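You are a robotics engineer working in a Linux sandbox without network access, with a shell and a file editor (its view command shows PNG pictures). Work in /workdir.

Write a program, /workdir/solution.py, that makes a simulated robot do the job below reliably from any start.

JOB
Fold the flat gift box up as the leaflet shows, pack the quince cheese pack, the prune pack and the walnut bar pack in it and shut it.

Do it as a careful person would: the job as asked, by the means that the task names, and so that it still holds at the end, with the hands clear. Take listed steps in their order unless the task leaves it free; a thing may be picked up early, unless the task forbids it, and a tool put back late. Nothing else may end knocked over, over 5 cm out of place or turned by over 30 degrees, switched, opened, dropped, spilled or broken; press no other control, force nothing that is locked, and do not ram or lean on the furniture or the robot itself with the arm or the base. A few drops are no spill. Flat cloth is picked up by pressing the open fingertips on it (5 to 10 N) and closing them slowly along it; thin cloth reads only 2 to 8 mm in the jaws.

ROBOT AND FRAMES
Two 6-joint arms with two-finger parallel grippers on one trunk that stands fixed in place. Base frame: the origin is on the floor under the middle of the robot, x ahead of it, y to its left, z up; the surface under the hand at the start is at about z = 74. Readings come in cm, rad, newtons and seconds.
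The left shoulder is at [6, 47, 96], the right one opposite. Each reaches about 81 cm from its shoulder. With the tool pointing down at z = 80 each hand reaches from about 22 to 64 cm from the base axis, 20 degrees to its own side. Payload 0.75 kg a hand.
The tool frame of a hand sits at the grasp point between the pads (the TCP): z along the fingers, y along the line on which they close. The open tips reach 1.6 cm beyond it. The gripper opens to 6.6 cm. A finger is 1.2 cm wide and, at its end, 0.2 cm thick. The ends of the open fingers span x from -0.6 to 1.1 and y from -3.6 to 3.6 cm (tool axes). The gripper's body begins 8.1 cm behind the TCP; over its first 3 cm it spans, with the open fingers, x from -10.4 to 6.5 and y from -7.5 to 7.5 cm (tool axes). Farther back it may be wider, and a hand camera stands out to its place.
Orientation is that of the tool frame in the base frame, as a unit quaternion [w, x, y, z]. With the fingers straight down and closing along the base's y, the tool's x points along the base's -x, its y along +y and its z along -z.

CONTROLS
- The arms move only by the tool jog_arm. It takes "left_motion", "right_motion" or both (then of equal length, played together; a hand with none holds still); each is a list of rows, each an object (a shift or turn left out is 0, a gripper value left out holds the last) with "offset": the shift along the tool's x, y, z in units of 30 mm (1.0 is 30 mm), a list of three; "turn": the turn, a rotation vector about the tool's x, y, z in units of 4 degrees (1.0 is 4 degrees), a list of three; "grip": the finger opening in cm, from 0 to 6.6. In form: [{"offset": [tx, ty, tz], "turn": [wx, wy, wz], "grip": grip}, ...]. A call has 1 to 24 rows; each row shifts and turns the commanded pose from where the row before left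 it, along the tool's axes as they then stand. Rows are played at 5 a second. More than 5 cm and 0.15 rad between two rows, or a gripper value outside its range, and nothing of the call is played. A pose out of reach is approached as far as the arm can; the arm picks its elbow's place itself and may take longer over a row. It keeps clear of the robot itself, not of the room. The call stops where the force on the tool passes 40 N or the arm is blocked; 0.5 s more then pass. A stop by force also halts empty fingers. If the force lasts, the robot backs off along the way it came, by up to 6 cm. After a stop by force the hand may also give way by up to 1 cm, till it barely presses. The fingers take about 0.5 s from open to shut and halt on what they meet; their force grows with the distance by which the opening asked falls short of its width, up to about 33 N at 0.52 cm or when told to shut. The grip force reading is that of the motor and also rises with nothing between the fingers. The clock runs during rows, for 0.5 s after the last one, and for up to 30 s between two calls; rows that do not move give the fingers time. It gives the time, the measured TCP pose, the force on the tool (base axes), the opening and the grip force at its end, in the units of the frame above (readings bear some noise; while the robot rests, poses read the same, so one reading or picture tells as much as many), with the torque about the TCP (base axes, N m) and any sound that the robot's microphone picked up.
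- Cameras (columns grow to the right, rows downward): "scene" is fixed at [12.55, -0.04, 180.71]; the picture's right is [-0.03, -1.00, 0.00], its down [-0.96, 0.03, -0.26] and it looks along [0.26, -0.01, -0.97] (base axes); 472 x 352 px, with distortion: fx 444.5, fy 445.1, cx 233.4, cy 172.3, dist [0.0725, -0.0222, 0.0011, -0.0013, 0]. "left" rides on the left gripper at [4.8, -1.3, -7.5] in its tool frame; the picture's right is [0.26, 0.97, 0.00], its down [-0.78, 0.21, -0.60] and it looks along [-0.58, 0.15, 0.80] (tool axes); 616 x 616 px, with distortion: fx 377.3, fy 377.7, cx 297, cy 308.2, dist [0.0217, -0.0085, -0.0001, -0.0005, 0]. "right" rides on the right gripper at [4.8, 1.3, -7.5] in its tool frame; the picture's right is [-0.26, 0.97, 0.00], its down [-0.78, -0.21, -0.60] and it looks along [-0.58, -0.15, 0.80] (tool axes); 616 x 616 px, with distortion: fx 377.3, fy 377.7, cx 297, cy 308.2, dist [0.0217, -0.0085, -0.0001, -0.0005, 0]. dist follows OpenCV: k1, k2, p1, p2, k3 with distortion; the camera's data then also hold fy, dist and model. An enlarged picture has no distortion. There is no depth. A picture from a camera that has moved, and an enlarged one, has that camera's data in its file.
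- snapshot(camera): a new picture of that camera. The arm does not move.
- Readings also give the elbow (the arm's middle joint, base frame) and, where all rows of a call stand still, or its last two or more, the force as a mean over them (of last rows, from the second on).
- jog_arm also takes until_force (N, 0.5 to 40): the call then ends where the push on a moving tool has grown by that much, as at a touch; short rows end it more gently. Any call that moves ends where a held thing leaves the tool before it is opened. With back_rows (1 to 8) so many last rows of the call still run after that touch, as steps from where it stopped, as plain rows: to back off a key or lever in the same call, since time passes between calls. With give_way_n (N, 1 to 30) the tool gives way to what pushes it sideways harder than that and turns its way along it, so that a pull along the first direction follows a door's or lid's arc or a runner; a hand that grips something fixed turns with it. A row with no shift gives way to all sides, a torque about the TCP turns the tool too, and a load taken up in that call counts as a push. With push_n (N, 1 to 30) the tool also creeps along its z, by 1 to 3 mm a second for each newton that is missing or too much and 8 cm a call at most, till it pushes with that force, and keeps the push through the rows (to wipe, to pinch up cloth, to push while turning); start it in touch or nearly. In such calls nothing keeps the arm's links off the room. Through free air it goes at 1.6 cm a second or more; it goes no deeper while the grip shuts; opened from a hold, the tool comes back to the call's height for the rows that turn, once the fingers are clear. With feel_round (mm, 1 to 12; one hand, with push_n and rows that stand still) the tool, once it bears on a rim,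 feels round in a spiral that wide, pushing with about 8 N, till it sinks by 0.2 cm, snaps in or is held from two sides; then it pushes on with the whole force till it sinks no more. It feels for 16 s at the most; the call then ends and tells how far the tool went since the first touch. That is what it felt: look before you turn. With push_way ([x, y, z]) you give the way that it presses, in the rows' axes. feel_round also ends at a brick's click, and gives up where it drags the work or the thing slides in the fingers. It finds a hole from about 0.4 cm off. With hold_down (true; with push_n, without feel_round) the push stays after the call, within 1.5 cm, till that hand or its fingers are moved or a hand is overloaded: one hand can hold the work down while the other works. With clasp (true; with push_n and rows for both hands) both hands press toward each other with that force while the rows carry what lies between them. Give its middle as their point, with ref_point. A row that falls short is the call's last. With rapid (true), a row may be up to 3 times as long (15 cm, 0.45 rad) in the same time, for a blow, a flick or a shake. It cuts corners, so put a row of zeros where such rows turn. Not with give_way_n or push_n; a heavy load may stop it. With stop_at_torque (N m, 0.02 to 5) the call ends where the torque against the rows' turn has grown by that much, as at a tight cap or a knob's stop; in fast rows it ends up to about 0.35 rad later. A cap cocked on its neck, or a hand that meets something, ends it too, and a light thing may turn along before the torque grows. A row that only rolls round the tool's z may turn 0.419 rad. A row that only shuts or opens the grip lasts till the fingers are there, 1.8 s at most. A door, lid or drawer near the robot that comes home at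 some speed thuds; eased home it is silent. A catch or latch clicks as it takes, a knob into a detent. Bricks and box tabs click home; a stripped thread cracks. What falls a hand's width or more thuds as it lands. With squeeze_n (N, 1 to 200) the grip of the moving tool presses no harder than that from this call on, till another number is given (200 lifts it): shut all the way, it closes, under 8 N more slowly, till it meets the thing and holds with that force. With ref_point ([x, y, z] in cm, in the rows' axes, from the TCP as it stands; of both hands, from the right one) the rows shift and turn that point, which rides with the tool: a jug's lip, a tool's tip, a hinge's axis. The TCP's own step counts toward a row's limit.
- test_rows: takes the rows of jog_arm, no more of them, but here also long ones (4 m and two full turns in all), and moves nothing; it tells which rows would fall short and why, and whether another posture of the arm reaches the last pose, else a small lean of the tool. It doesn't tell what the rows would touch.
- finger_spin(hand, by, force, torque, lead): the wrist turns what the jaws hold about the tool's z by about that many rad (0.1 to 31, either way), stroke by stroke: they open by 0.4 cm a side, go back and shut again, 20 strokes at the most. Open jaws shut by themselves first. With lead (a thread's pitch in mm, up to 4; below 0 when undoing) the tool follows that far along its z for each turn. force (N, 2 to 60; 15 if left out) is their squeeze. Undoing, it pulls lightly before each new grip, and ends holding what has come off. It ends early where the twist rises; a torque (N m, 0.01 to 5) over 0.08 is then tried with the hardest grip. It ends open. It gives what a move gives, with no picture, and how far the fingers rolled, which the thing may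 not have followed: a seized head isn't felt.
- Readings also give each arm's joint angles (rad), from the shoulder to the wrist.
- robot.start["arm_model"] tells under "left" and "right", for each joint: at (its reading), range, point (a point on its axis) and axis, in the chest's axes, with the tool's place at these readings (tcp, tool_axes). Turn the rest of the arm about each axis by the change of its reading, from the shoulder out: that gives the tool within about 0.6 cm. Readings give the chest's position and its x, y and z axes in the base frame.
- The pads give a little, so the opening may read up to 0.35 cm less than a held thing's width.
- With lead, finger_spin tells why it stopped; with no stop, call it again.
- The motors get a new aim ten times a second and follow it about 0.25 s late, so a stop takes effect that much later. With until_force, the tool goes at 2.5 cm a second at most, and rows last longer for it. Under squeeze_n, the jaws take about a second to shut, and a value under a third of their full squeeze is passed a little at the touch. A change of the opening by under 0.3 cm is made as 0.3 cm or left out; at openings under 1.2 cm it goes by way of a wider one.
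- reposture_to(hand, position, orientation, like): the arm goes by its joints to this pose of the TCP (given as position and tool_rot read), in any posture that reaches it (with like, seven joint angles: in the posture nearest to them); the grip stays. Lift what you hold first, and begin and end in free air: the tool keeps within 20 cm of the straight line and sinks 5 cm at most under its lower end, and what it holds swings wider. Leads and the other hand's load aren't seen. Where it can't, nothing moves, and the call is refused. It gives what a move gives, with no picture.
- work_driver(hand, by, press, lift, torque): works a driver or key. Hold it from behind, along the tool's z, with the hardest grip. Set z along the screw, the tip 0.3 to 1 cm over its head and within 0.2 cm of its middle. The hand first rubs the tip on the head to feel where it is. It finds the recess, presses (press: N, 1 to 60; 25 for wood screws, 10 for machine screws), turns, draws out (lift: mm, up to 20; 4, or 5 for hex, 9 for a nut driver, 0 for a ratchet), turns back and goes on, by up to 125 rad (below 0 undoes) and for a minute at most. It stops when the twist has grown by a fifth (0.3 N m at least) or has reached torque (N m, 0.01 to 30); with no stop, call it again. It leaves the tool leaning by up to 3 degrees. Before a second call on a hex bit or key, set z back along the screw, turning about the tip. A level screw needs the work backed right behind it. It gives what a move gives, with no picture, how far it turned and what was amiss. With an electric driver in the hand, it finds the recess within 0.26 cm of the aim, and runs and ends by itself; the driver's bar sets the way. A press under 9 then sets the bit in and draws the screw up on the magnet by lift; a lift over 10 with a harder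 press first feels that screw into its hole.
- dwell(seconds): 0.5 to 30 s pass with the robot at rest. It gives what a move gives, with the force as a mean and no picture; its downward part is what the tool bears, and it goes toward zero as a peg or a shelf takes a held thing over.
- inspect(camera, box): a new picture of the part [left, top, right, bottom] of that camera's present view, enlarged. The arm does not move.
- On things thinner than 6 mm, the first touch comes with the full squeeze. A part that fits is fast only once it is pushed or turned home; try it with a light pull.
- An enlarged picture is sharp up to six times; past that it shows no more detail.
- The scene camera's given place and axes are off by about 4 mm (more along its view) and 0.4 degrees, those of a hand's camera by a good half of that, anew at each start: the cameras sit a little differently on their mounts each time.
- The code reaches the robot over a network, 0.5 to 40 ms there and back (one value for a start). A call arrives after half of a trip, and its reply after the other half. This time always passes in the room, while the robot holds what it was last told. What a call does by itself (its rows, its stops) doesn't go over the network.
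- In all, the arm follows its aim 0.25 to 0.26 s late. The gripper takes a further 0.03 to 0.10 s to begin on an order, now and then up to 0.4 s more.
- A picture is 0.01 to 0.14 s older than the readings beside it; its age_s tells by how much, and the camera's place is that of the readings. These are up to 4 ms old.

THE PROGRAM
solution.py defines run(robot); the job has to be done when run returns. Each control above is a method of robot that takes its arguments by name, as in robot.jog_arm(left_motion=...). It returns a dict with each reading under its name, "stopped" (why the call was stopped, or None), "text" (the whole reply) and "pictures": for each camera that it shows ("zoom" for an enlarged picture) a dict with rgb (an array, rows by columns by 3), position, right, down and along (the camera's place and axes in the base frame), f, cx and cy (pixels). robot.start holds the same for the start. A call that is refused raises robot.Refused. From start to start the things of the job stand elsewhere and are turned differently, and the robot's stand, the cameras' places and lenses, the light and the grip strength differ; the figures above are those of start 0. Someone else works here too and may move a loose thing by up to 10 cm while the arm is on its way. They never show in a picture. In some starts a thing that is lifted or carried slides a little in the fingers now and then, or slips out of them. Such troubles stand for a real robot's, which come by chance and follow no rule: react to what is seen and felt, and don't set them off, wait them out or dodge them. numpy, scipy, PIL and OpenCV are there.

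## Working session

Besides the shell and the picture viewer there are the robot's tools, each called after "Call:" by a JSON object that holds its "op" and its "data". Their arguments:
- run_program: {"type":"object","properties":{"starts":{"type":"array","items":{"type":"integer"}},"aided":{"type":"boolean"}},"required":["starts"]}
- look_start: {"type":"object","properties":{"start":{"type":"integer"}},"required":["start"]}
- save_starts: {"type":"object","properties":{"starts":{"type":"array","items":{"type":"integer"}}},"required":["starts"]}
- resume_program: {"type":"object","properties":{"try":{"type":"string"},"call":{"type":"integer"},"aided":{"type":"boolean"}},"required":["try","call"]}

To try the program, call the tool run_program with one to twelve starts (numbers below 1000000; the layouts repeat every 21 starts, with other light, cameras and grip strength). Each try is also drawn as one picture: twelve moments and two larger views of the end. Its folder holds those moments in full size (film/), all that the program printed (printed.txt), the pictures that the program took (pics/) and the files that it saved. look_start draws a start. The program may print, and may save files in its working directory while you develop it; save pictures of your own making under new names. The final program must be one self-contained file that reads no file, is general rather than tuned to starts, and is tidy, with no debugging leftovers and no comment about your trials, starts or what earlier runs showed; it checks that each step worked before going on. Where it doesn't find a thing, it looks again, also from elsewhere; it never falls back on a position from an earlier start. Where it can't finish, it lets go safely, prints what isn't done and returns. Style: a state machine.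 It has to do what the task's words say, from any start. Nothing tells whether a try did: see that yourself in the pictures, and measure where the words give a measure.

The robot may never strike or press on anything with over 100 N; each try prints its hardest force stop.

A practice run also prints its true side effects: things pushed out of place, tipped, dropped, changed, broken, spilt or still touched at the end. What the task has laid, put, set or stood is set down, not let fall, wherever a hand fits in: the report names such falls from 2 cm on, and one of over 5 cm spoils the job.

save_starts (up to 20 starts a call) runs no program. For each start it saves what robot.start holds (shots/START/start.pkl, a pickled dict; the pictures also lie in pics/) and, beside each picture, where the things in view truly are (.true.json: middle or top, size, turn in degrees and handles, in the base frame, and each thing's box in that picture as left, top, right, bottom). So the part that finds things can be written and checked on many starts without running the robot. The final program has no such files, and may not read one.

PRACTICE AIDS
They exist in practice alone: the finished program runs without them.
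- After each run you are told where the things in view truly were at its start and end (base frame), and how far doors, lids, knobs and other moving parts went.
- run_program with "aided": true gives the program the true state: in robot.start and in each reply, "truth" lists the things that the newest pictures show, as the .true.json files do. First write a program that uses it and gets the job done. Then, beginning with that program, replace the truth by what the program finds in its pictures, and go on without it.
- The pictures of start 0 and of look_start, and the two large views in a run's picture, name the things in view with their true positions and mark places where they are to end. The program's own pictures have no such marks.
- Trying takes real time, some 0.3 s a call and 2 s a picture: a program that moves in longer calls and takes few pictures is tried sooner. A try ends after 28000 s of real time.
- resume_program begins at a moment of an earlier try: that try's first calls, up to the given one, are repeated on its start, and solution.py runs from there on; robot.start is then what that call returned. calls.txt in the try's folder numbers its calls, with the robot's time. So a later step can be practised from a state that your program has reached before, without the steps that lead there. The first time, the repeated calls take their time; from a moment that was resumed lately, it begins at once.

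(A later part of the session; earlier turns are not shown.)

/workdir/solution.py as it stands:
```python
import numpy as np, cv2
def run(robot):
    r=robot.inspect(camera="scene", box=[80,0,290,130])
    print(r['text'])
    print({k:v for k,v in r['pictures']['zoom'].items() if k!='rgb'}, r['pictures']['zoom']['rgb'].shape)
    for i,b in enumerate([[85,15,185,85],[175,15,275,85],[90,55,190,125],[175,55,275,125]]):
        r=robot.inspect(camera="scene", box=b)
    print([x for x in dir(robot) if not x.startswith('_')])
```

```bash
cd /workdir; ls -R runs/003_start11; cat runs/003_start11/calls.txt; cat runs/003_start11/printed.txt; python3 -c "
import cv2,glob,numpy as np
f=sorted(glob.glob('runs/003_start11/pics/*zoom*.png'))
ims=[cv2.imread(x) for x in f]
print([i.shape for i in ims])
ims=[cv2.resize(i,(944,660),interpolation=cv2.INTER_CUBIC) for i in ims[1:]]
cv2.imwrite('/tmp/a.png',np.vstack([np.hstack(ims[:2]),np.hstack(ims[2:])]))
"
```

```text
runs/003_start11:
calls.txt
film
film.png
pics
printed.txt
solution.py

runs/003_start11/film:
00_0s.png
01_0s.png
02_0s.png
03_0s.png
04_0s.png
05_0s.png
06_0s.png
07_0s.png
08_0s.png
09_0s.png
10_0s.png
11_0s.png

runs/003_start11/pics:
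000_left.json
000_left.png
000_right.json
000_right.png
000_scene.json
000_scene.png
001_zoom.json
001_zoom.png
002_zoom.json
002_zoom.png
003_zoom.json
003_zoom.png
004_zoom.json
004_zoom.png
005_zoom.json
005_zoom.png
1 0.1 s inspect
2 0.1 s inspect
3 0.1 s inspect
4 0.1 s inspect
5 0.2 s inspect
2.27 times; it has an f, cx and cy of its own
{'position': array([ 13.88,   8.55, 185.82]), 'right': array([-0.2424, -0.9702,  0.    ]), 'down': array([-0.9412,  0.2352, -0.2427]), 'along': array([ 0.2355, -0.0588, -0.9701]), 'f': 929.3, 'cx': 343.7, 'cy': 402.2, 'age_s': 0.126} (351, 472, 3)
['Refused', 'start']
[(351, 472, 3), (351, 472, 3), (351, 472, 3), (351, 472, 3), (351, 472, 3)]
```

View /tmp/a.png

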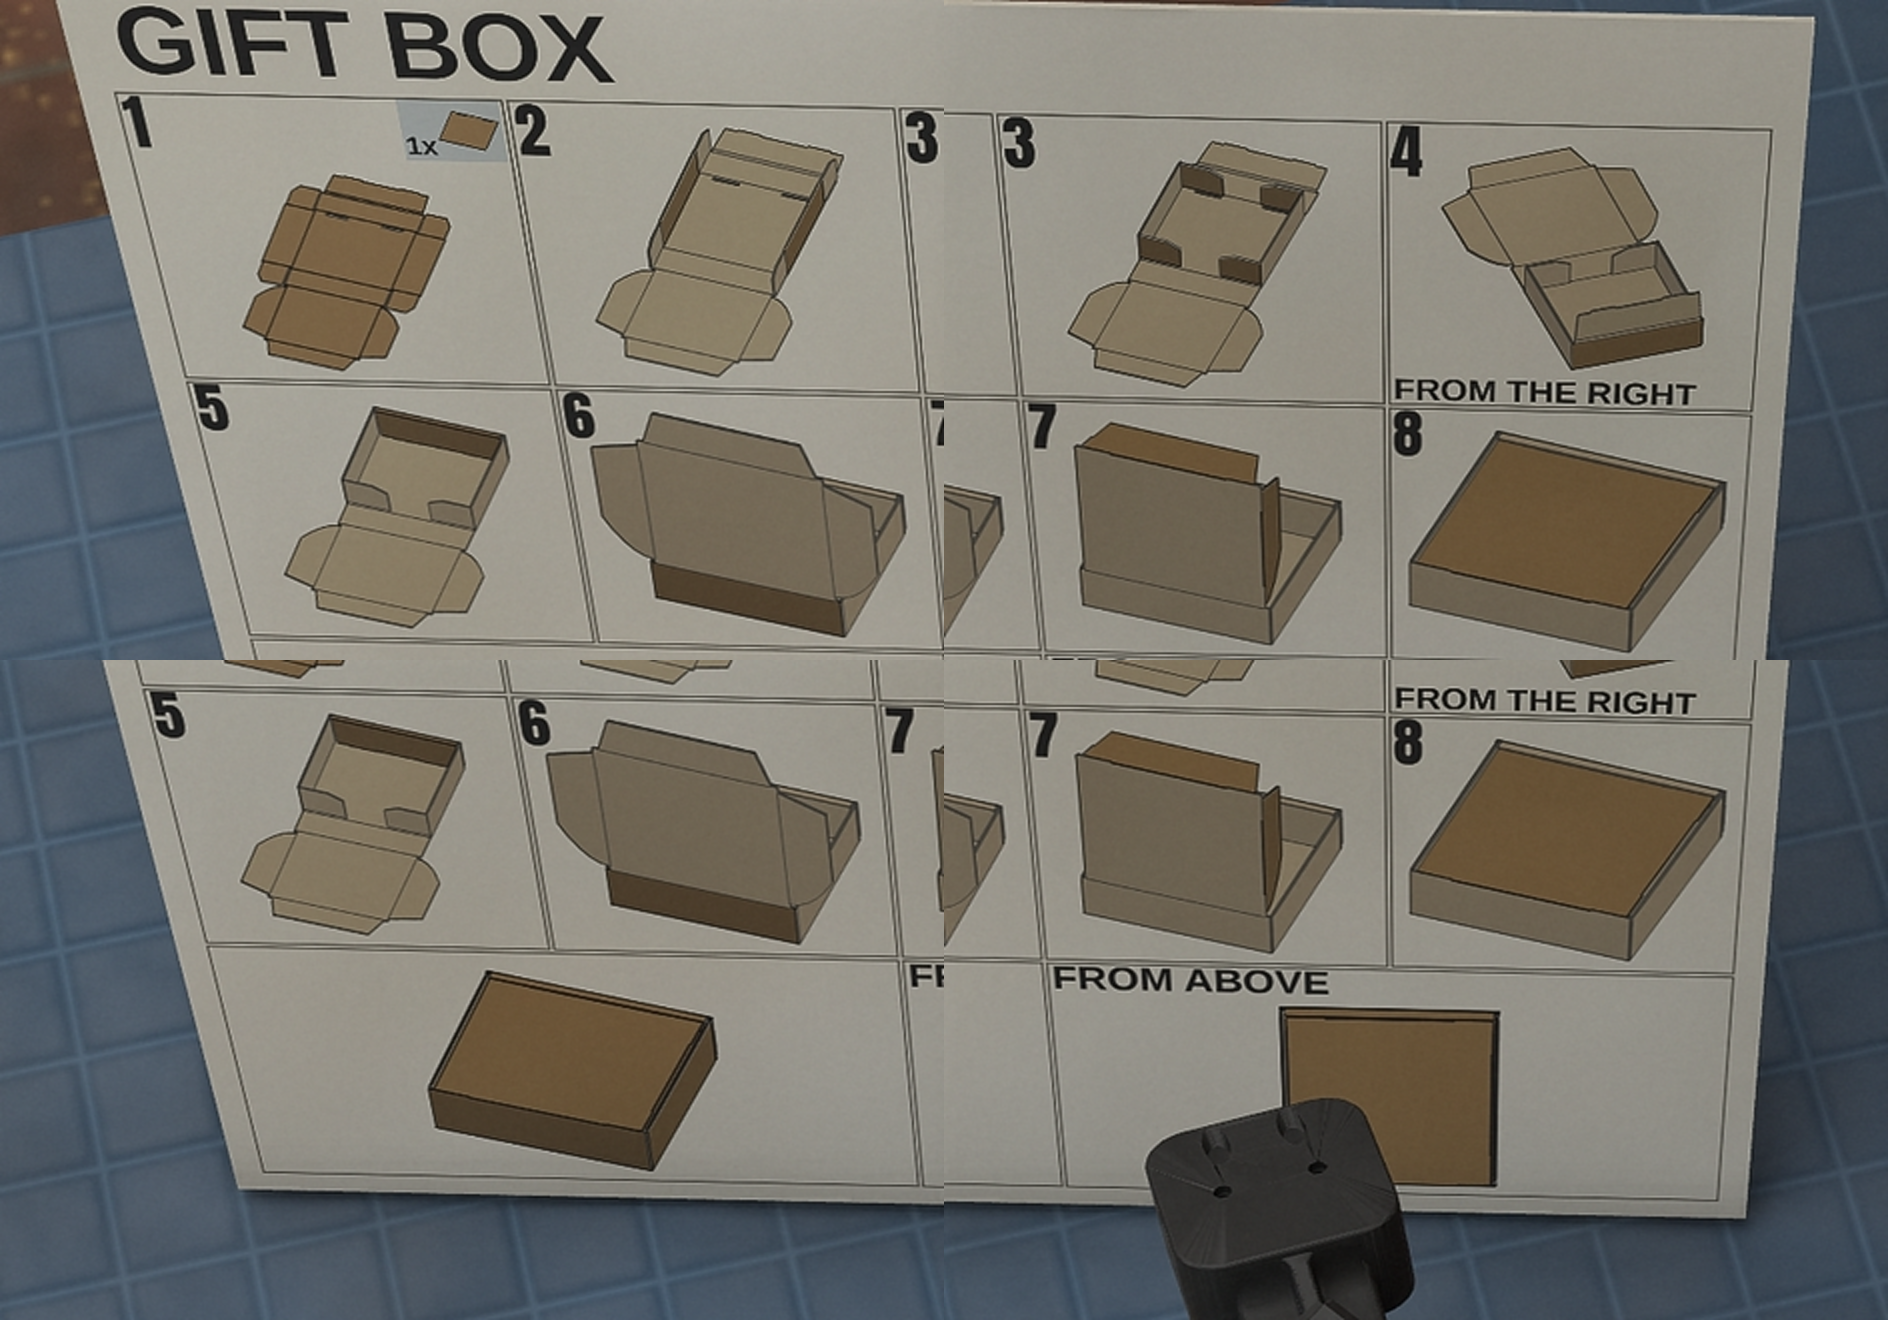

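View /workdir/runs/003_start11/film.png

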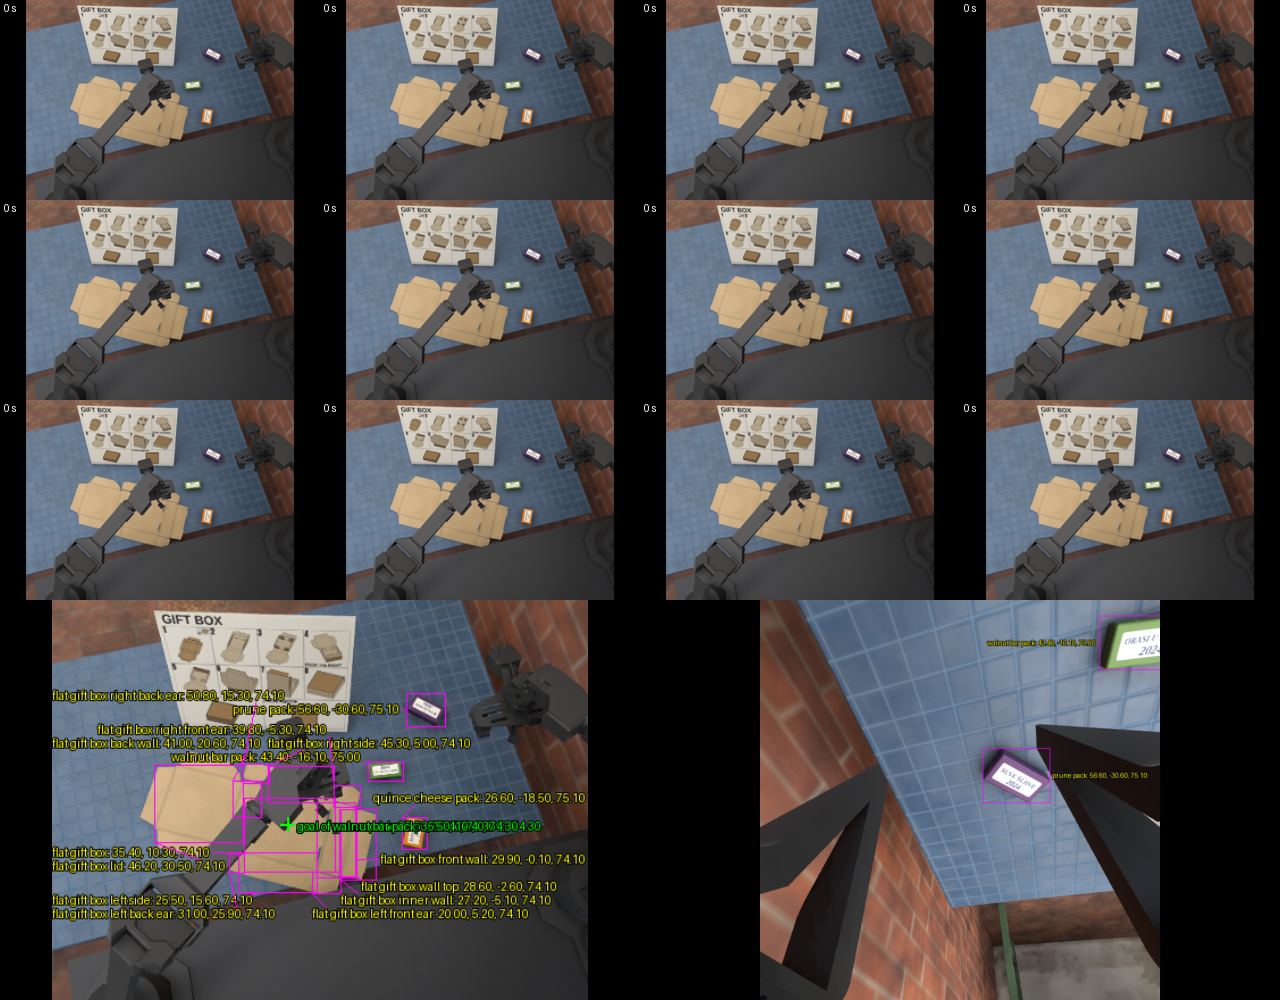

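```bash
cd /workdir; cat > /tmp/geo.py <<'E'
import json, numpy as np, collections, glob
acc=collections.defaultdict(list)
for s in range(21):
    T={}
    for f in glob.glob(f'shots/{s}/pics/*.true.json'):
        for x in json.load(open(f))['things']: T[x['name']]=x
    b=T['flat gift box']; c=np.array(b['centre'][:2])
    # refine yaw from parts
    A=np.array(T['flat gift box inner wall']['centre'][:2]) if 'flat gift box inner wall' in T else c
    L=np.array(T['flat gift box lid']['centre'][:2]) if 'flat gift box lid' in T else np.array(T['flat gift box back wall']['centre'][:2])
    d=L-A; yaw=np.arctan2(-d[0],d[1])
    R=np.array([[np.cos(yaw),np.sin(yaw)],[-np.sin(yaw),np.cos(yaw)]])
    for n,x in T.items():
        if 'moves' in x:
            acc[n+' pivot'].append(R@(np.array(x['pivot'][:2])-c)); acc[n+' centre'].append(R@(np.array(x['centre'][:2])-c))
            for h in x.get('handles',[]): acc[n+' handle'].append(R@(np.array(h[:2])-c))
    if 'box leaflet' in T: print(s,T['box leaflet'])
    print(s, [n for n in T if 'moves' in T[n] and n not in ('x',)].__len__(), end='; ')
print()
for k in sorted(acc): print(k, np.round(np.mean(acc[k],0),2), len(acc[k]))
E
python3 /tmp/geo.py; pip list 2>/dev/null | head -40
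```

```text
0 11; 1 11; 2 {'name': 'box leaflet', 'centre': [61.8, 4.0, 87.3], 'size': [42.0, 19.3, 26.5], 'yaw': -100.0, 'tilt': 0, 'foot_top_z': [74.0, 100.5], 'box': [-26, 306, 438, 631]}
2 10; 3 11; 4 11; 5 11; 6 11; 7 {'name': 'box leaflet', 'centre': [62.3, 19.7, 87.3], 'size': [42.0, 19.3, 26.5], 'yaw': -73.0, 'tilt': 0, 'foot_top_z': [74.0, 100.5], 'box': [102, 330, 604, 631]}
7 10; 8 11; 9 11; 10 11; 11 11; 12 11; 13 9; 14 11; 15 11; 16 11; 17 {'name': 'box leaflet', 'centre': [71.0, 3.5, 87.3], 'size': [42.0, 19.3, 26.5], 'yaw': -83.0, 'tilt': 0, 'foot_top_z': [74.0, 100.5], 'box': [-26, 359, 339, 631]}
17 10; 18 11; 19 11; 20 11; 
flat gift box back wall centre [-0.   11.73] 21
flat gift box back wall pivot [-0.02  9.16] 21
flat gift box front wall centre [-1.000e-02 -1.173e+01] 21
flat gift box front wall pivot [-0.01 -9.17] 21
flat gift box inner wall centre [-1.000e-02 -1.745e+01] 21
flat gift box inner wall handle [-1.000e-02 -1.917e+01] 21
flat gift box inner wall pivot [-1.000e-02 -1.493e+01] 21
flat gift box left back ear centre [-11.22  11.68] 21
flat gift box left back ear handle [-10.2   13.88] 21
flat gift box left back ear pivot [-11.29   8.83] 21
flat gift box left front ear centre [-11.21 -11.74] 20
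flat gift box left front ear handle [-10.18 -14.02] 20
flat gift box left front ear pivot [-11.28  -8.83] 20
flat gift box left lid wing centre [-10.23  23.26] 7
flat gift box left lid wing handle [-11.73  24.45] 7
flat gift box left lid wing pivot [-8.23 22.97] 7
flat gift box left side centre [-1.122e+01  1.000e-02] 21
flat gift box left side pivot [-8.66 -0.  ] 21
flat gift box lid centre [-1.000e-02  2.294e+01] 13
flat gift box lid pivot [-1.000e-02  1.427e+01] 13
flat gift box right back ear centre [11.19 11.69] 19
flat gift box right back ear handle [10.78 13.9 ] 19
flat gift box right back ear pivot [11.26  8.83] 19
flat gift box right front ear centre [ 11.19 -11.76] 19
flat gift box right front ear handle [ 10.78 -14.02] 19
flat gift box right front ear pivot [11.27 -8.81] 19
flat gift box right lid wing centre [10.25 23.31] 1
flat gift box right lid wing handle [11.78 24.41] 1
flat gift box right lid wing pivot [ 8.29 22.94] 1
flat gift box right side centre [1.122e+01 1.000e-02] 21
flat gift box right side pivot [8.64 0.02] 21
flat gift box wall top centre [-1.000e-02 -1.461e+01] 21
flat gift box wall top pivot [-1.000e-02 -1.426e+01] 21
```

```bash
mkdir -p /workdir/dev; cd /workdir/dev; cat > base.py <<'E'
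import math
import numpy as np
import cv2
from scipy.spatial.transform import Rotation as Rot

def unit(v):
    v = np.asarray(v, float)
    return v / np.linalg.norm(v)
def rotv(v): return Rot.from_rotvec(np.asarray(v, float)).as_matrix()
def rot(axis, deg): return rotv(unit(axis) * math.radians(deg))
def logR(R): return Rot.from_matrix(R).as_rotvec()
def qmat(q): return Rot.from_quat([q[1], q[2], q[3], q[0]]).as_matrix()
def matq(R):
    q = Rot.from_matrix(R).as_quat(); return [float(q[3]), float(q[0]), float(q[1]), float(q[2])]
def tool(z, y):
    z = unit(z); y = np.asarray(y, float); y = unit(y - z * (y @ z))
    return np.column_stack([np.cross(y, z), y, z])
def f1(v, n=1): return np.round(np.asarray(v, float), n).tolist()

class Bot:
    def __init__(self, robot):
        self.r = robot
        self.last = robot.start
        self.cmd = {h: self.meas(h) for h in ('left', 'right')}
        self.grip = {h: robot.start[h + '_gripper_width'] for h in ('left', 'right')}
        self.truth = {}
        self.n = 0
        self.note(robot.start, 0)
    def note(self, r, inc=1):
        self.n += inc
        if 'left_position' in r: self.last = r
        t = r.get('truth')
        if t:
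            for x in (t['things'] if isinstance(t, dict) else t): self.truth[x['name'].replace('flat gift box ', '')] = x
        return r
    def meas(self, h):
        return np.array(self.last[h + '_position'], float), qmat(self.last[h + '_tool_rot'])
    def force(self, h): return np.array(self.last[h + '_force'], float)
    def rows(self, h, way, step=2.5, turn=6.0):
        p, R = self.cmd[h]; out = []
        for w in way:
            q, S = np.asarray(w[0], float), w[1]
            if S is None: S = R
            rv = logR(R.T @ S)
            n = max(1, math.ceil(np.linalg.norm(q - p) / step - 1e-6), math.ceil(math.degrees(np.linalg.norm(rv)) / turn - 1e-6))
            for i in range(1, n + 1):
                out.append((p + (q - p) * i / n, R @ rotv(rv * i / n), w[2] if len(w) > 2 else None))
            p, R = q, S
        return out
    def play(self, poses, **kw):
        n = max(len(v) for v in poses.values())
        r = None
        for k in range(0, n, 24):
            args = {}
            for h, seq in poses.items():
                seq = list(seq) + [seq[-1]] * (n - len(seq))
                p, R = self.cmd[h]; rows = []
                for q, S, g in seq[k:k + 24]:
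                    row = {'offset': (R.T @ (q - p) / 3).tolist(), 'turn': (np.degrees(logR(R.T @ S)) / 4).tolist()}
                    if g is not None: row['grip'] = float(g); self.grip[h] = g
                    rows.append(row); p, R = q, S
                args[h + '_motion'] = rows
                self.cmd[h] = (p, R)
            r = self.note(self.r.jog_arm(**args, **kw))
            if r['stopped']:
                print('STOP', self.n, r['stopped'])
                for h in poses: self.cmd[h] = self.meas(h)
                break
        return r
    def go(self, left=None, right=None, step=2.5, turn=6.0, **kw):
        poses = {h: self.rows(h, w, step, turn) for h, w in (('left', left), ('right', right)) if w}
        return self.play(poses, **kw)
    def show(self, tag=''):
        s = f'[{self.n}] {tag} t={self.last["clock"]}'
        for h in ('left', 'right'):
            p, R = self.meas(h); q, S = self.cmd[h]
            s += f' | {h[0]} p={f1(p,2)} e={f1(p-q,2)} r={f1(np.degrees(logR(R@S.T)))} F={f1(self.force(h))} g={self.last[h+"_gripper_width"]}'
        print(s)
    def snap(self, cam): return self.note(self.r.snapshot(camera=cam))['pictures'][cam]
    def zoom(self, cam, box): return self.note(self.r.inspect(camera=cam, box=[int(b) for b in box]))['pictures']['zoom']
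    def angles(self):
        return {k: v['now'] for k, v in self.truth.items() if 'now' in v}

def project(pic, P):
    P = np.atleast_2d(np.asarray(P, float)) - pic['position']
    z = P @ pic['along']; x = P @ pic['right'] / z; y = P @ pic['down'] / z
    if 'dist' in pic:
        k1, k2, p1, p2, k3 = pic['dist']; r2 = x * x + y * y; k = 1 + r2 * (k1 + r2 * (k2 + r2 * k3))
        x, y = x * k + 2 * p1 * x * y + p2 * (r2 + 2 * x * x), y * k + p1 * (r2 + 2 * y * y) + 2 * p2 * x * y
    return np.column_stack([pic['f'] * x + pic['cx'], pic.get('fy', pic['f']) * y + pic['cy']])
E
cat > e1.py <<'E'
def run(robot):
    b = Bot(robot)
    print(robot.start['truth'].__class__, str(robot.start['truth'])[:300])
    D = tool([0,0,-1],[0,1,0])
    b.show('start')
    r = b.go(left=[([30,45,105], D)], right=[([30,-45,105], D)])
    print(r['text']); print(r.keys(), r['pictures'].keys())
    b.show('away')
    pic = b.snap('scene')
    box = b.truth['flat gift box']; c=np.array(box['centre']); Rb=rot([0,0,1],box['yaw'])
    for X,Y in [(-7,-12),(7,-12),(-7,8),(7,8),(-7,27),(7,27)]:
        u=project(pic,c+Rb@[X,Y,0])[0]
        b.zoom('scene',[u[0]-52,u[1]-39,u[0]+52,u[1]+39])
    for i in range(3):
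        b.go(left=[([30,45,105], D)]); b.show('zero')
    b.go(left=[([30,20,100], D)]); b.show('a')
    b.go(left=[([30,5,95], D)]); b.show('b')
    b.go(left=[([30,5,85], D)]); b.show('c')
    b.go(left=[([30,5,95], D)]); b.show('d')
    b.go(left=[([30,45,105], D)]); b.show('e')
    r=robot.test_rows(left_motion=[{'offset':[-20,0,0]}]); print(r['text'])
E
cat > mk <<'E'
#!/bin/bash
cd /workdir/dev; cat "$@" > ../solution.py; python3 -m py_compile ../solution.py
E
chmod +x mk; ./mk base.py e1.py
```

```text
(no output)
```

Call:
{"op": "run_program", "data": {"starts": [5], "aided": true}}

```text
start 5: the program ran to its end; ended at 18 s after 17 calls; force stops 0; side effects: none; picture: runs/004_start5/film.png
truly, at the start (base frame, cm): flat gift box middle [33.8, 5.1, 74.1], turned -8.0 degrees; quince cheese pack middle [29.9, -26.1, 75.1], turned -164.0 degrees; flat gift box inside top [33.8, 5.3, 74.3], turned -8.0 degrees; prune pack middle [32.3, -41.4, 75.1], turned -73.0 degrees; walnut bar pack middle [42.2, -21.0, 75.0], turned 80.0 degrees; flat gift box front wall middle [32.1, -6.5, 74.1], turned to -0.0 degrees (shut 90.0, open 0.0); flat gift box wall top middle [31.7, -9.3, 74.1], turned to -0.0 degrees (shut 90.0, open 0.0); flat gift box left front ear middle [21.0, -4.9, 74.1], turned to -0.0 degrees (shut 90.0, open 0.0); flat gift box left side middle [22.6, 6.7, 74.1], turned to 0.0 degrees (shut 90.0, open 0.0); flat gift box inner wall middle [31.3, -12.1, 74.1], turned to 0.0 degrees (shut 90.0, open 0.0); flat gift box right front ear middle [43.2, -8.1, 74.1], turned to -0.0 degrees (shut 90.0, open 0.0); flat gift box right side middle [44.9, 3.6, 74.1], turned to 0.0 degrees (shut 90.0, open 0.0); flat gift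 box back wall middle [35.4, 16.8, 74.1], turned to -0.0 degrees (shut 90.0, open 0.0); flat gift box left back ear middle [24.3, 18.3, 74.1], turned to 0.0 degrees (shut 90.0, open 0.0); flat gift box right back ear middle [46.5, 15.1, 74.1], turned to 0.0 degrees (shut 90.0, open 0.0); flat gift box lid middle [37.0, 27.9, 74.1], turned to 0.0 degrees (shut 90.0, open 0.0)
truly, at the end (base frame, cm): flat gift box middle [33.8, 5.1, 74.1], turned -8.0 degrees; quince cheese pack middle [29.9, -26.1, 75.1], turned -164.0 degrees; flat gift box inside top [33.8, 5.3, 74.3], turned -8.0 degrees; prune pack middle [32.3, -41.4, 75.1], turned -73.0 degrees; walnut bar pack middle [42.2, -21.0, 75.0], turned 80.0 degrees; flat gift box lid flap middle [38.5, 38.5, 74.1], turned to 0.0 degrees (shut 90.0, open 0.0); flat gift box left lid wing middle [26.9, 29.6, 74.1], turned to 0.0 degrees (shut 90.0, open 0.0); flat gift box lid middle [37.0, 27.9, 74.1], turned to 0.0 degrees (shut 90.0, open 0.0); flat gift box right lid wing middle [47.1, 26.8, 74.1], turned to 0.0 degrees (shut 90.0, open 0.0); flat gift box left back ear middle [24.3, 18.3, 74.1], turned to 0.0 degrees (shut 90.0, open 0.0); flat gift box back wall middle [35.4, 16.8, 74.1], turned to -0.0 degrees (shut 90.0, open 0.0)
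truly, parts that move: flat gift box front wall turns from 90 (shut) to 0 (open) degrees: -0 at the start, -0 to -0 on the way, -0 at the end; flat gift box wall top turns from 90 (shut) to 0 (open) degrees: -0 at the start, -0 to -0 on the way, -0 at the end; flat gift box left front ear turns from 90 (shut) to 0 (open) degrees: -0 at the start, -0 to -0 on the way, -0 at the end; flat gift box left side turns from 90 (shut) to 0 (open) degrees: 0 at the start, 0 to 0 on the way, 0 at the end; flat gift box inner wall turns from 90 (shut) to 0 (open) degrees: 0 at the start, 0 to 0 on the way, 0 at the end; flat gift box right front ear turns from 90 (shut) to 0 (open) degrees: -0 at the start, -0 to -0 on the way, -0 at the end; flat gift box right side turns from 90 (shut) to 0 (open) degrees: 0 at the start, 0 to 0 on the way, 0 at the end; flat gift box back wall turns from 90 (shut) to 0 (open) degrees: -0 at the start, -0 to -0 on the way, -0 at the end
d', 'text', 'clock', 'left_position', 'left_tool_rot', 'left_force', 'left_wrist_torque', 'left_gripper_width', 'left_grasp_force', 'left_joint angles', 'left_elbow', 'right_position', 'right_tool_rot', 'right_force', 'right_wrist_torque', 'right_gripper_width', 'right_grasp_force', 'right_joint angles', 'right_elbow', "left joints allow a turn about the tool's z of", "right joints allow a turn about the tool's z of", 'chest position', 'chest axes', 'truth', 'pictures']) dict_keys([])
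[1] away t=4.3 | l p=[29.93, 45.05, 104.61] e=[-0.07, 0.05, -0.39] r=[-1.3, 0.3, 0.3] F=[6.2, -0.5, 1.6] g=6.59 | r p=[29.95, -44.9, 104.59] e=[-0.05, 0.1, -0.41] r=[0.1, 0.9, -0.1] F=[0.5, 1.6, -4.0] g=6.59
[9] zero t=5.1 | l p=[29.91, 45.06, 104.61] e=[-0.09, 0.06, -0.39] r=[-1.3, 0.3, 0.2] F=[5.3, -2.7, 1.6] g=6.59 | r p=[29.96, -44.91, 104.61] e=[-0.04, 0.09, -0.39] r=[0.1, 0.9, -0.1] F=[0.3, 2.4, -3.2] g=6.59
[10] zero t=5.8 | l p=[29.9, 45.06, 104.61] e=[-0.1, 0.06, -0.39] r=[-1.3, 0.3, 0.2] F=[4.4, -1.7, 1.4] g=6.59 | r p=[29.96, -44.91, 104.62] e=[-0.04, 0.09, -0.38] r=[0.1, 0.8, -0.1] F=[1.0, 0.8, -3.2] g=6.59
[11] zero t=6.5 | l p=[29.9, 45.06, 104.61] e=[-0.1, 0.06, -0.39] r=[-1.3, 0.3, 0.2] F=[5.4, -2.4, 1.2] g=6.59 | r p=[29.97, -44.91, 104.63] e=[-0.03, 0.09, -0.37] r=[0.1, 0.8, -0.1] F=[1.4, 2.0, -3.9] g=6.59
[12] a t=9.3 | l p=[29.72, 20.4, 100.11] e=[-0.28, 0.4, 0.11] r=[-0.7, 0.3, 0.1] F=[-5.3, 5.6, -3.2] g=6.59 | r p=[29.97, -44.91, 104.67] e=[-0.03, 0.09, -0.33] r=[0.1, 0.7, -0.1] F=[0.9, 2.4, -3.0] g=6.59
[13] b t=11.2 | l p=[29.9, 5.26, 95.31] e=[-0.1, 0.26, 0.31] r=[-0.5, 0.1, 0.1] F=[-6.1, 10.5, -1.6] g=6.59 | r p=[29.98, -44.92, 104.7] e=[-0.02, 0.08, -0.3] r=[0.1, 0.7, -0.1] F=[1.6, 1.1, -2.7] g=6.59
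[14] c t=12.6 | l p=[30.19, 4.75, 85.86] e=[0.19, -0.25, 0.86] r=[-1.0, -0.3, 0.2] F=[0.5, -1.0, 3.3] g=6.59 | r p=[29.99, -44.92, 104.72] e=[-0.01, 0.08, -0.28] r=[0.1, 0.7, -0.1] F=[1.3, 1.3, -2.3] g=6.59
[15] d t=13.9 | l p=[29.89, 5.29, 94.14] e=[-0.11, 0.29, -0.86] r=[0.7, 0.8, 0.2] F=[1.0, -0.8, -3.9] g=6.59 | r p=[29.99, -44.92, 104.74] e=[-0.01, 0.08, -0.26] r=[0.1, 0.6, -0.1] F=[2.2, 1.3, -2.6] g=6.59
[16] e t=17.8 | l p=[29.72, 44.9, 104.48] e=[-0.28, -0.1, -0.52] r=[-1.3, 0.9, 0.3] F=[1.6, -1.0, -4.3] g=6.59 | r p=[30.0, -44.93, 104.78] e=[0.0, 0.07, -0.22] r=[0.1, 0.6, -0.1] F=[1.8, 0.5, -1.7] g=6.59
left hand would fall short: row 1 (row 1: the arm is stretched; short by 30.7 cm and 0.0 rad; no clear posture reaches the last pose from here)
```

```bash
cd /workdir; head -c 2200 runs/004_start5/printed.txt; ls runs/004_start5/pics; cat > dev/ortho.py <<'E'
import sys, json, glob, numpy as np, cv2
sys.path.insert(0,'/workdir/dev')
from base import *
def load(f):
    d=json.load(open(f.replace('.png','.json')))
    for k in ('position','right','down','along','dist'):
        if k in d: d[k]=np.array(d[k],float)
    d['rgb']=cv2.imread(f)[...,::-1].copy(); return d
if __name__=='__main__':
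    c=np.array([33.8,5.1,74.3]); Rb=rot([0,0,1],-8.1); S=28
    X,Y=np.meshgrid(np.arange(-16*S,16*S)/S, np.arange(-23*S,39*S)/S, indexing='ij')
    P=c+np.stack([X,Y,0*X],-1)@Rb.T
    out=np.zeros(X.shape+(3,),np.uint8)
    for f in sorted(glob.glob('/workdir/runs/004_start5/pics/*zoom.png')):
        p=load(f); u=project(p,P.reshape(-1,3)).reshape(X.shape+(2,)).astype(np.float32)
        w=cv2.remap(p['rgb'],u[...,0],u[...,1],cv2.INTER_CUBIC)
        m=(u[...,0]>3)&(u[...,0]<468)&(u[...,1]>3)&(u[...,1]<348)
        out[m]=w[m]
    for x in range(-15,16,5):
        cv2.line(out,(0,(x+16)*S),(20,(x+16)*S),(255,255,0),1); cv2.putText(out,str(x),(22,(x+16)*S+5),0,.5,(255,255,0),1)
    for y in range(-20,39,5):
        cv2.line(out,((y+23)*S,0),((y+23)*S,20),(255,255,0),1); cv2.putText(out,str(y),((y+23)*S,35),0,.5,(255,255,0),1)
    cv2.imwrite('/tmp/a.png',out[...,::-1])
E
python3 dev/ortho.py
```

```text
<class 'list'> [{'name': 'flat gift box', 'centre': [33.8, 5.1, 74.1], 'size': [17.3, 18.3, 0.3], 'yaw': -8.0, 'tilt': 0, 'foot_top_z': [74.0, 74.3]}, {'name': 'quince cheese pack', 'centre': [29.9, -26.1, 75.1], 'size': [7.0, 4.5, 2.2], 'yaw': -164.0, 'tilt': 0, 'foot_top_z': [74.0, 76.2]}, {'name': 'flat gift bo
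[0] start t=0.0 | l p=[28.73, -1.51, 96.91] e=[0.0, 0.0, 0.0] r=[0.0, 0.0, 0.0] F=[-0.1, 0.4, 0.1] g=6.59 | r p=[29.55, -38.4, 101.29] e=[0.0, 0.0, 0.0] r=[0.0, 0.0, 0.0] F=[-0.1, 0.9, -0.3] g=6.59
clock: 4.3
left_position: [29.93, 45.05, 104.61]
left_tool_rot: [-0.003, -0.003, 1.0, -0.011]
left_force: [6.2, -0.5, 1.6]
left_wrist_torque: [0.06, -0.1, 0.08]
left_gripper_width: 6.59
left_grasp_force: 0.0
left_joint angles: [0.063, -0.389, 0.0, 2.009, 0.023, 1.527, 0.066]
left_elbow: [0.1, 47.4, 126.01]
right_position: [29.95, -44.9, 104.59]
right_tool_rot: [-0.008, 0.001, 1.0, 0.001]
right_force: [0.5, 1.6, -4.0]
right_wrist_torque: [-0.02, -0.1, -0.06]
right_gripper_width: 6.59
right_grasp_force: 0.0
right_joint angles: [0.086, -0.38, 0.0, 2.002, 0.003, 1.538, 0.086]
right_elbow: [0.4, -47.49, 126.11]
left joints allow a turn about the tool's z of: [2.967, -2.967]
right joints allow a turn about the tool's z of: [2.967, -3.142]
chest position: [0.02, 0.0, 96.0]
chest axes: [[1.0, 0.0, 0.0], [0.0, 1.0, 0.0], [0.0, 0.0, 1.0]]
dict_keys(['stopped', 'text', 'clock', 'left_position', 'left_tool_rot', 'left_force', 'left_wrist_torque', 'left_gripper_width', 'left_grasp_force', 'left_joint angles', 'left_elbow', 'right_position', 'right_tool_rot', 'right_force', 'right_wrist_torque', 'right_gripper_width', 'right_grasp_force', 'right_joint angles', 'right_elbow', "left joints allow a turn about the tool's z of", "right joints allow a turn about the tool's z of", 'chest position', 'chest axes', 'truth', 'pictures']) dict_keys([])
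[1] away t=4.3 | l p=[29.93, 45.05, 104.61] e=[-0.07, 0.05, -0.39] r=[-1.3, 0.3, 0.3] F=[6.2, -0.5, 1.6] g=6.59 | r p=[29.95, -44.9, 104.59] e=[-0.05, 0.1, -0.41] r=[0.1, 0.9, -0.1] F=[0.5, 1.6, -4.0] g=6.59
[9] zero t=5.1 | l p=[29.91, 45.06, 104.61] e=[-0.09, 0.06, -0.39] r=[-1.3, 0.3, 0.2] F=[5.3, -2.7, 1.6] g=6.59 | r p=[29.96, -44000_left.json
000_left.png
000_right.json
000_right.png
000_scene.json
000_scene.png
002_scene.json
002_scene.png
003_zoom.json
003_zoom.png
004_zoom.json
004_zoom.png
005_zoom.json
005_zoom.png
006_zoom.json
006_zoom.png
007_zoom.json
007_zoom.png
008_zoom.json
008_zoom.png
```

View /tmp/a.png

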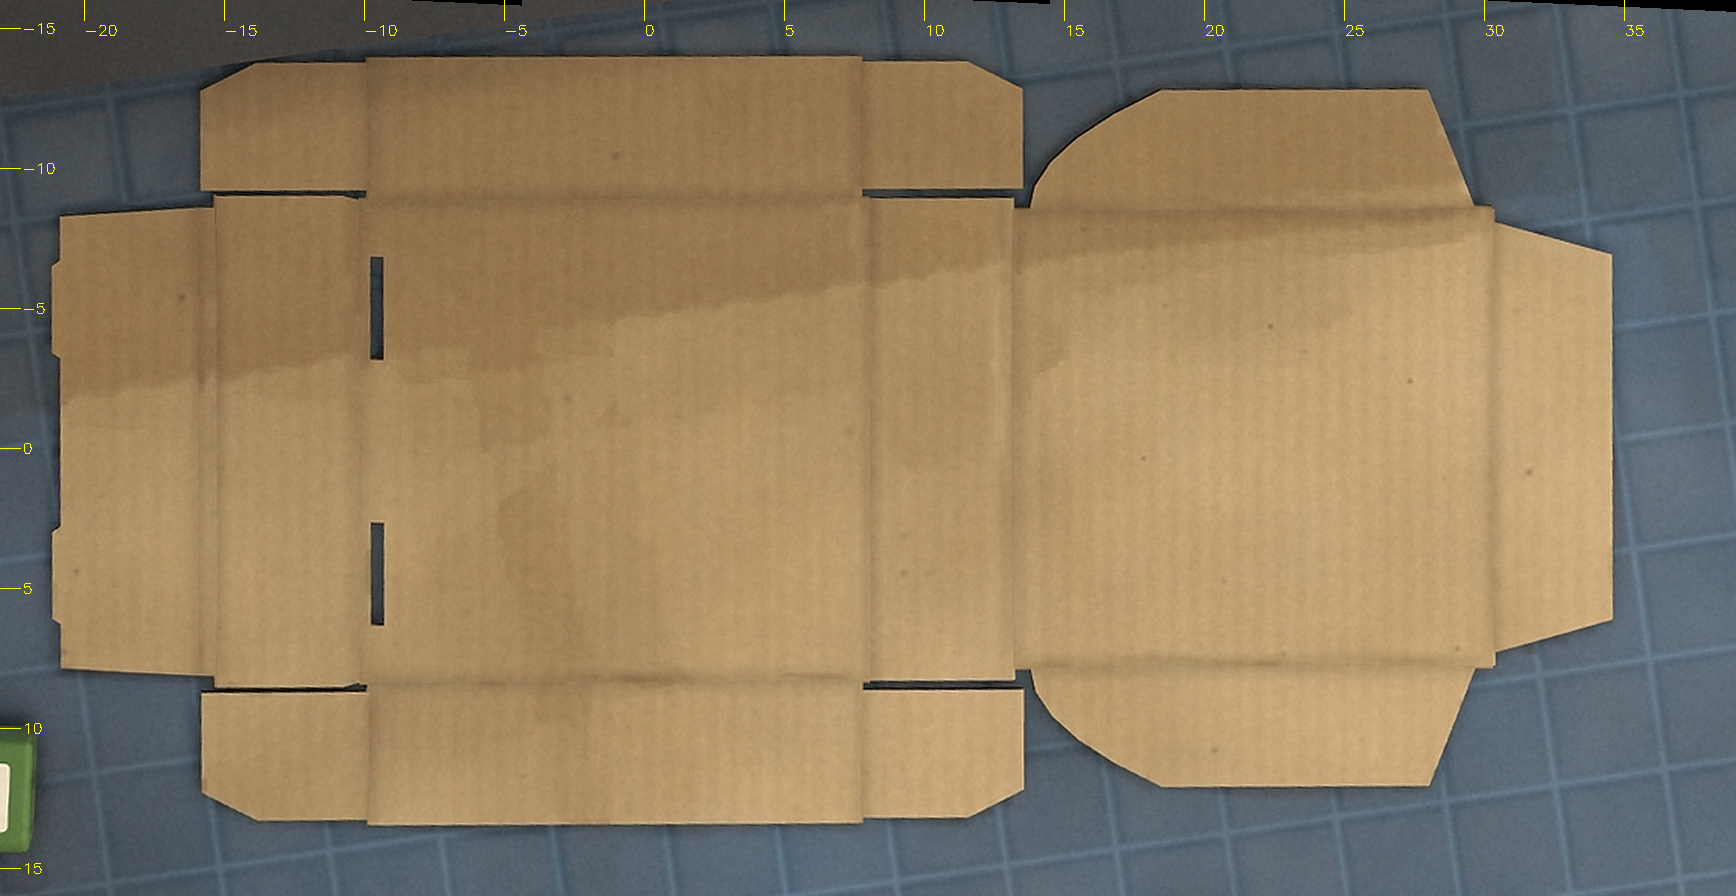

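```bash
cd /workdir; cat > /tmp/o2.py <<'E'
import sys,pickle; sys.path.insert(0,'/workdir/dev')
from ortho import *
S=2.6; ims=[]
for s in range(21):
    p=pickle.load(open(f'shots/{s}/start.pkl','rb'))['pictures']['scene']
    X,Y=np.meshgrid(np.arange(95*S,0,-1)/S,np.arange(65*S,-65*S,-1)/S,indexing='ij')
    P=np.stack([X,Y,0*X+74],-1)
    u=project(p,P.reshape(-1,3)).reshape(X.shape+(2,)).astype(np.float32)
    w=cv2.remap(p['rgb'],u[...,0],u[...,1],cv2.INTER_LINEAR)
    px=lambda x,y:(int((65-y)*S),int((95-x)*S))
    for x in (20,40,60): cv2.line(w,px(x,65),px(x,-65),(255,255,0),1)
    cv2.line(w,px(0,0),px(95,0),(255,255,0),1)
    for y in (47,-47): cv2.circle(w,px(6,y),int(60*S),(255,0,0),1)
    cv2.putText(w,str(s),(5,240),0,.8,(0,255,0),2)
    ims.append(w)
while len(ims)<25: ims.append(0*ims[0])
cv2.imwrite('/tmp/a.png',np.vstack([np.hstack(ims[i*5:i*5+5]) for i in range(5)])[...,::-1])
E
python3 /tmp/o2.py
```

```text
(no output)
```

View /tmp/a.png

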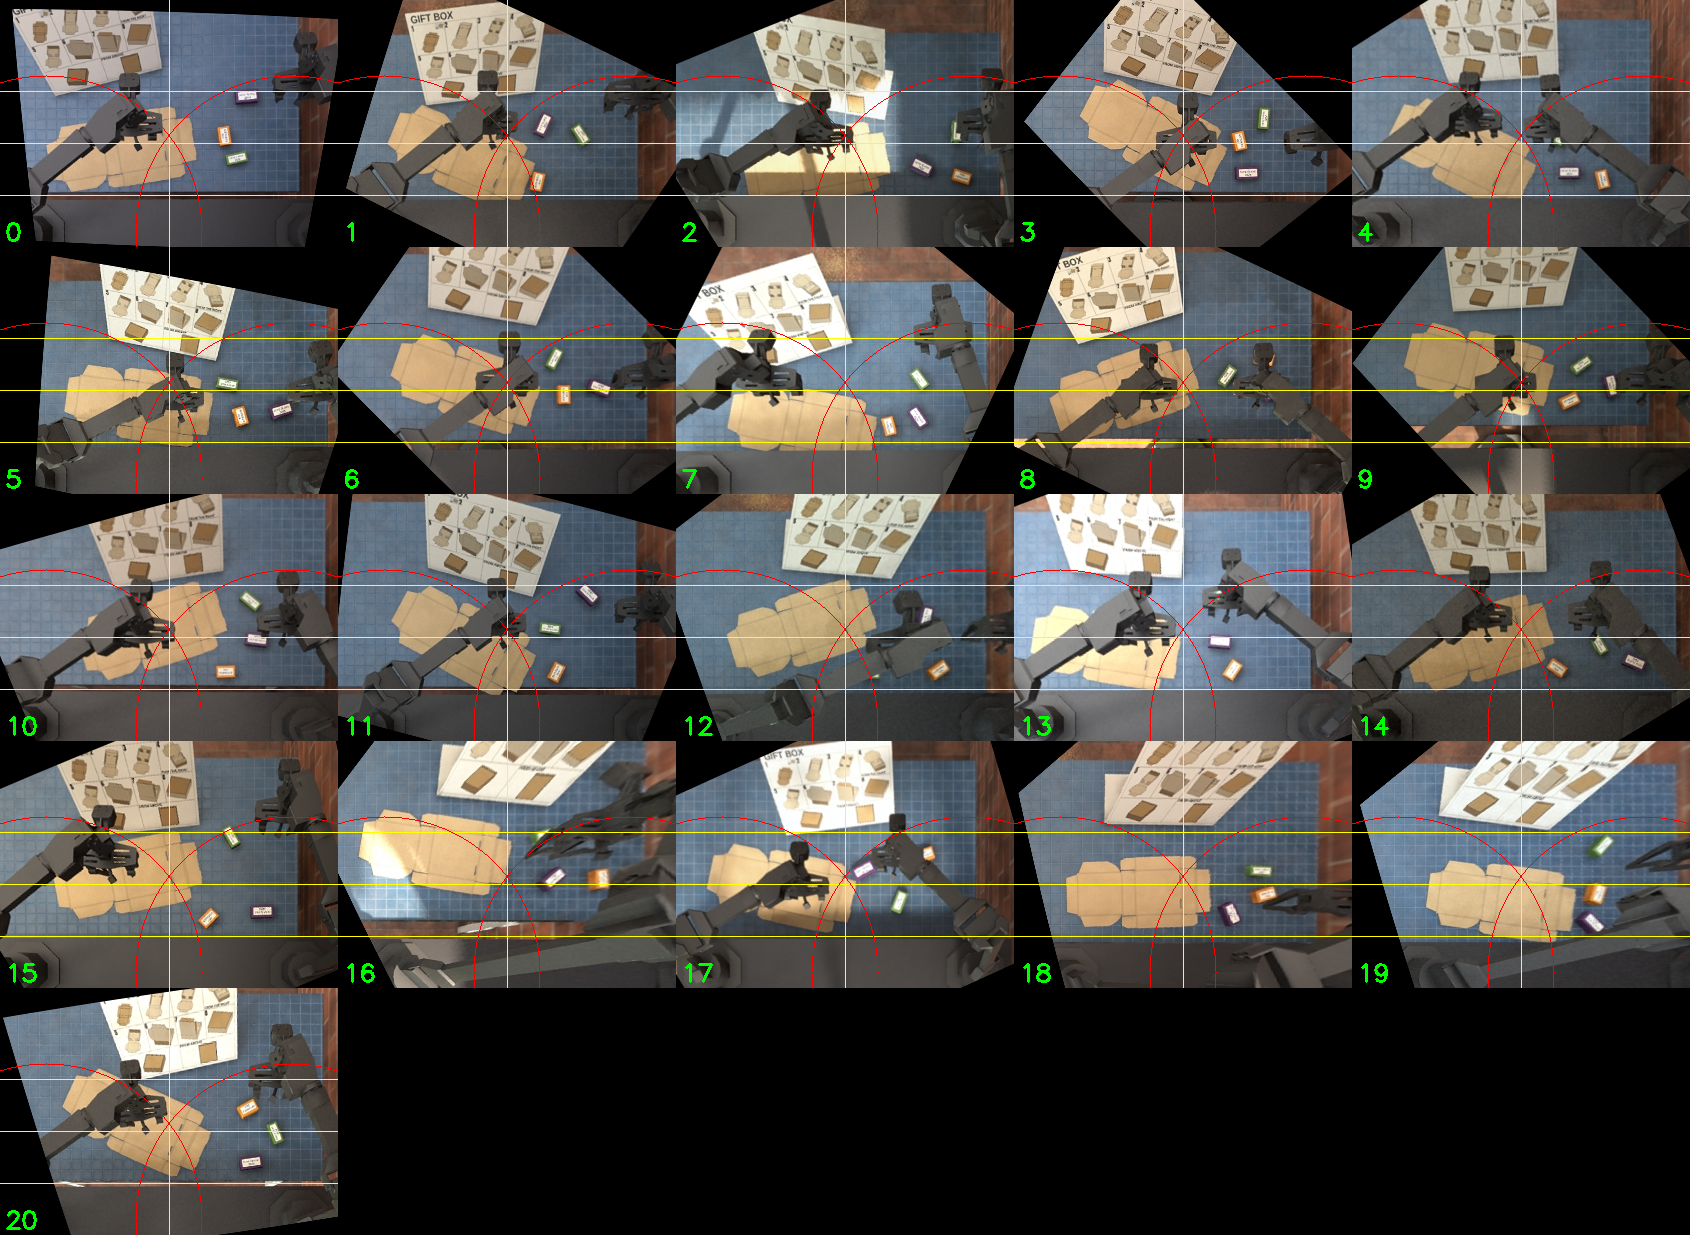

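```bash
cd /workdir/dev; cat > e2.py <<'E'
def run(robot):
    import pickle
    b = Bot(robot)
    D = tool([0,0,-1],[0,1,0])
    b.go(left=[([30,45,105], D)], right=[([30,-30,105], D)])
    pic=b.snap('scene')
    def look(P,w=60):
        u=project(pic,P)[0]; b.zoom('scene',[u[0]-w*4/3,u[1]-w,u[0]+w*4/3,u[1]+w])
    H=tool([0,1,0],[-1,0,0])
    b.go(right=[([33,5,105], H)]); b.show('H'); look([33,-5,105],80); look([33,2,105],35)
    b.go(right=[([33,5,105], H,0)]*4); look([33,2,105],35)
    H=tool([0,1,0],[0,0,-1])
    b.go(right=[([33,5,105], H)]); b.show('H'); look([33,-5,105],80); look([33,2,105],35)
    b.go(right=[([30,-30,105], D,6.6)])
    log=[]
    for h,s in (('right',-1),('left',1)):
        for p,z,yaw in [([33,0,92],[0,0,-1],0),([33,0,82],[0,0,-1],0),([33,0,82],[0,0,-1],90*s),([33,0,82],[0,0,-1],-90*s),([33,0,82],[0,-s,-1],-90*s),([33,0,82],[0,-s,-1],0),([33,0,82],[.6,0,-1],0),([33,0,82],[-.5,-s*.3,-1],0),([33,0,92],[0,0,-1],0)]:
            R=tool(z,rot([0,0,1],yaw)@[0,1,0])
            b.go(**{h:[(p,R)]}); b.show(h)
            q=b.snap(h); log.append((h,b.n,dict(b.last,pictures=None),q))
        b.go(**{h:[([30,45*s,105],D)]})
    pickle.dump(log,open('log.pkl','wb'))
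E
./mk base.py e2.py
```

```text
(no output)
```

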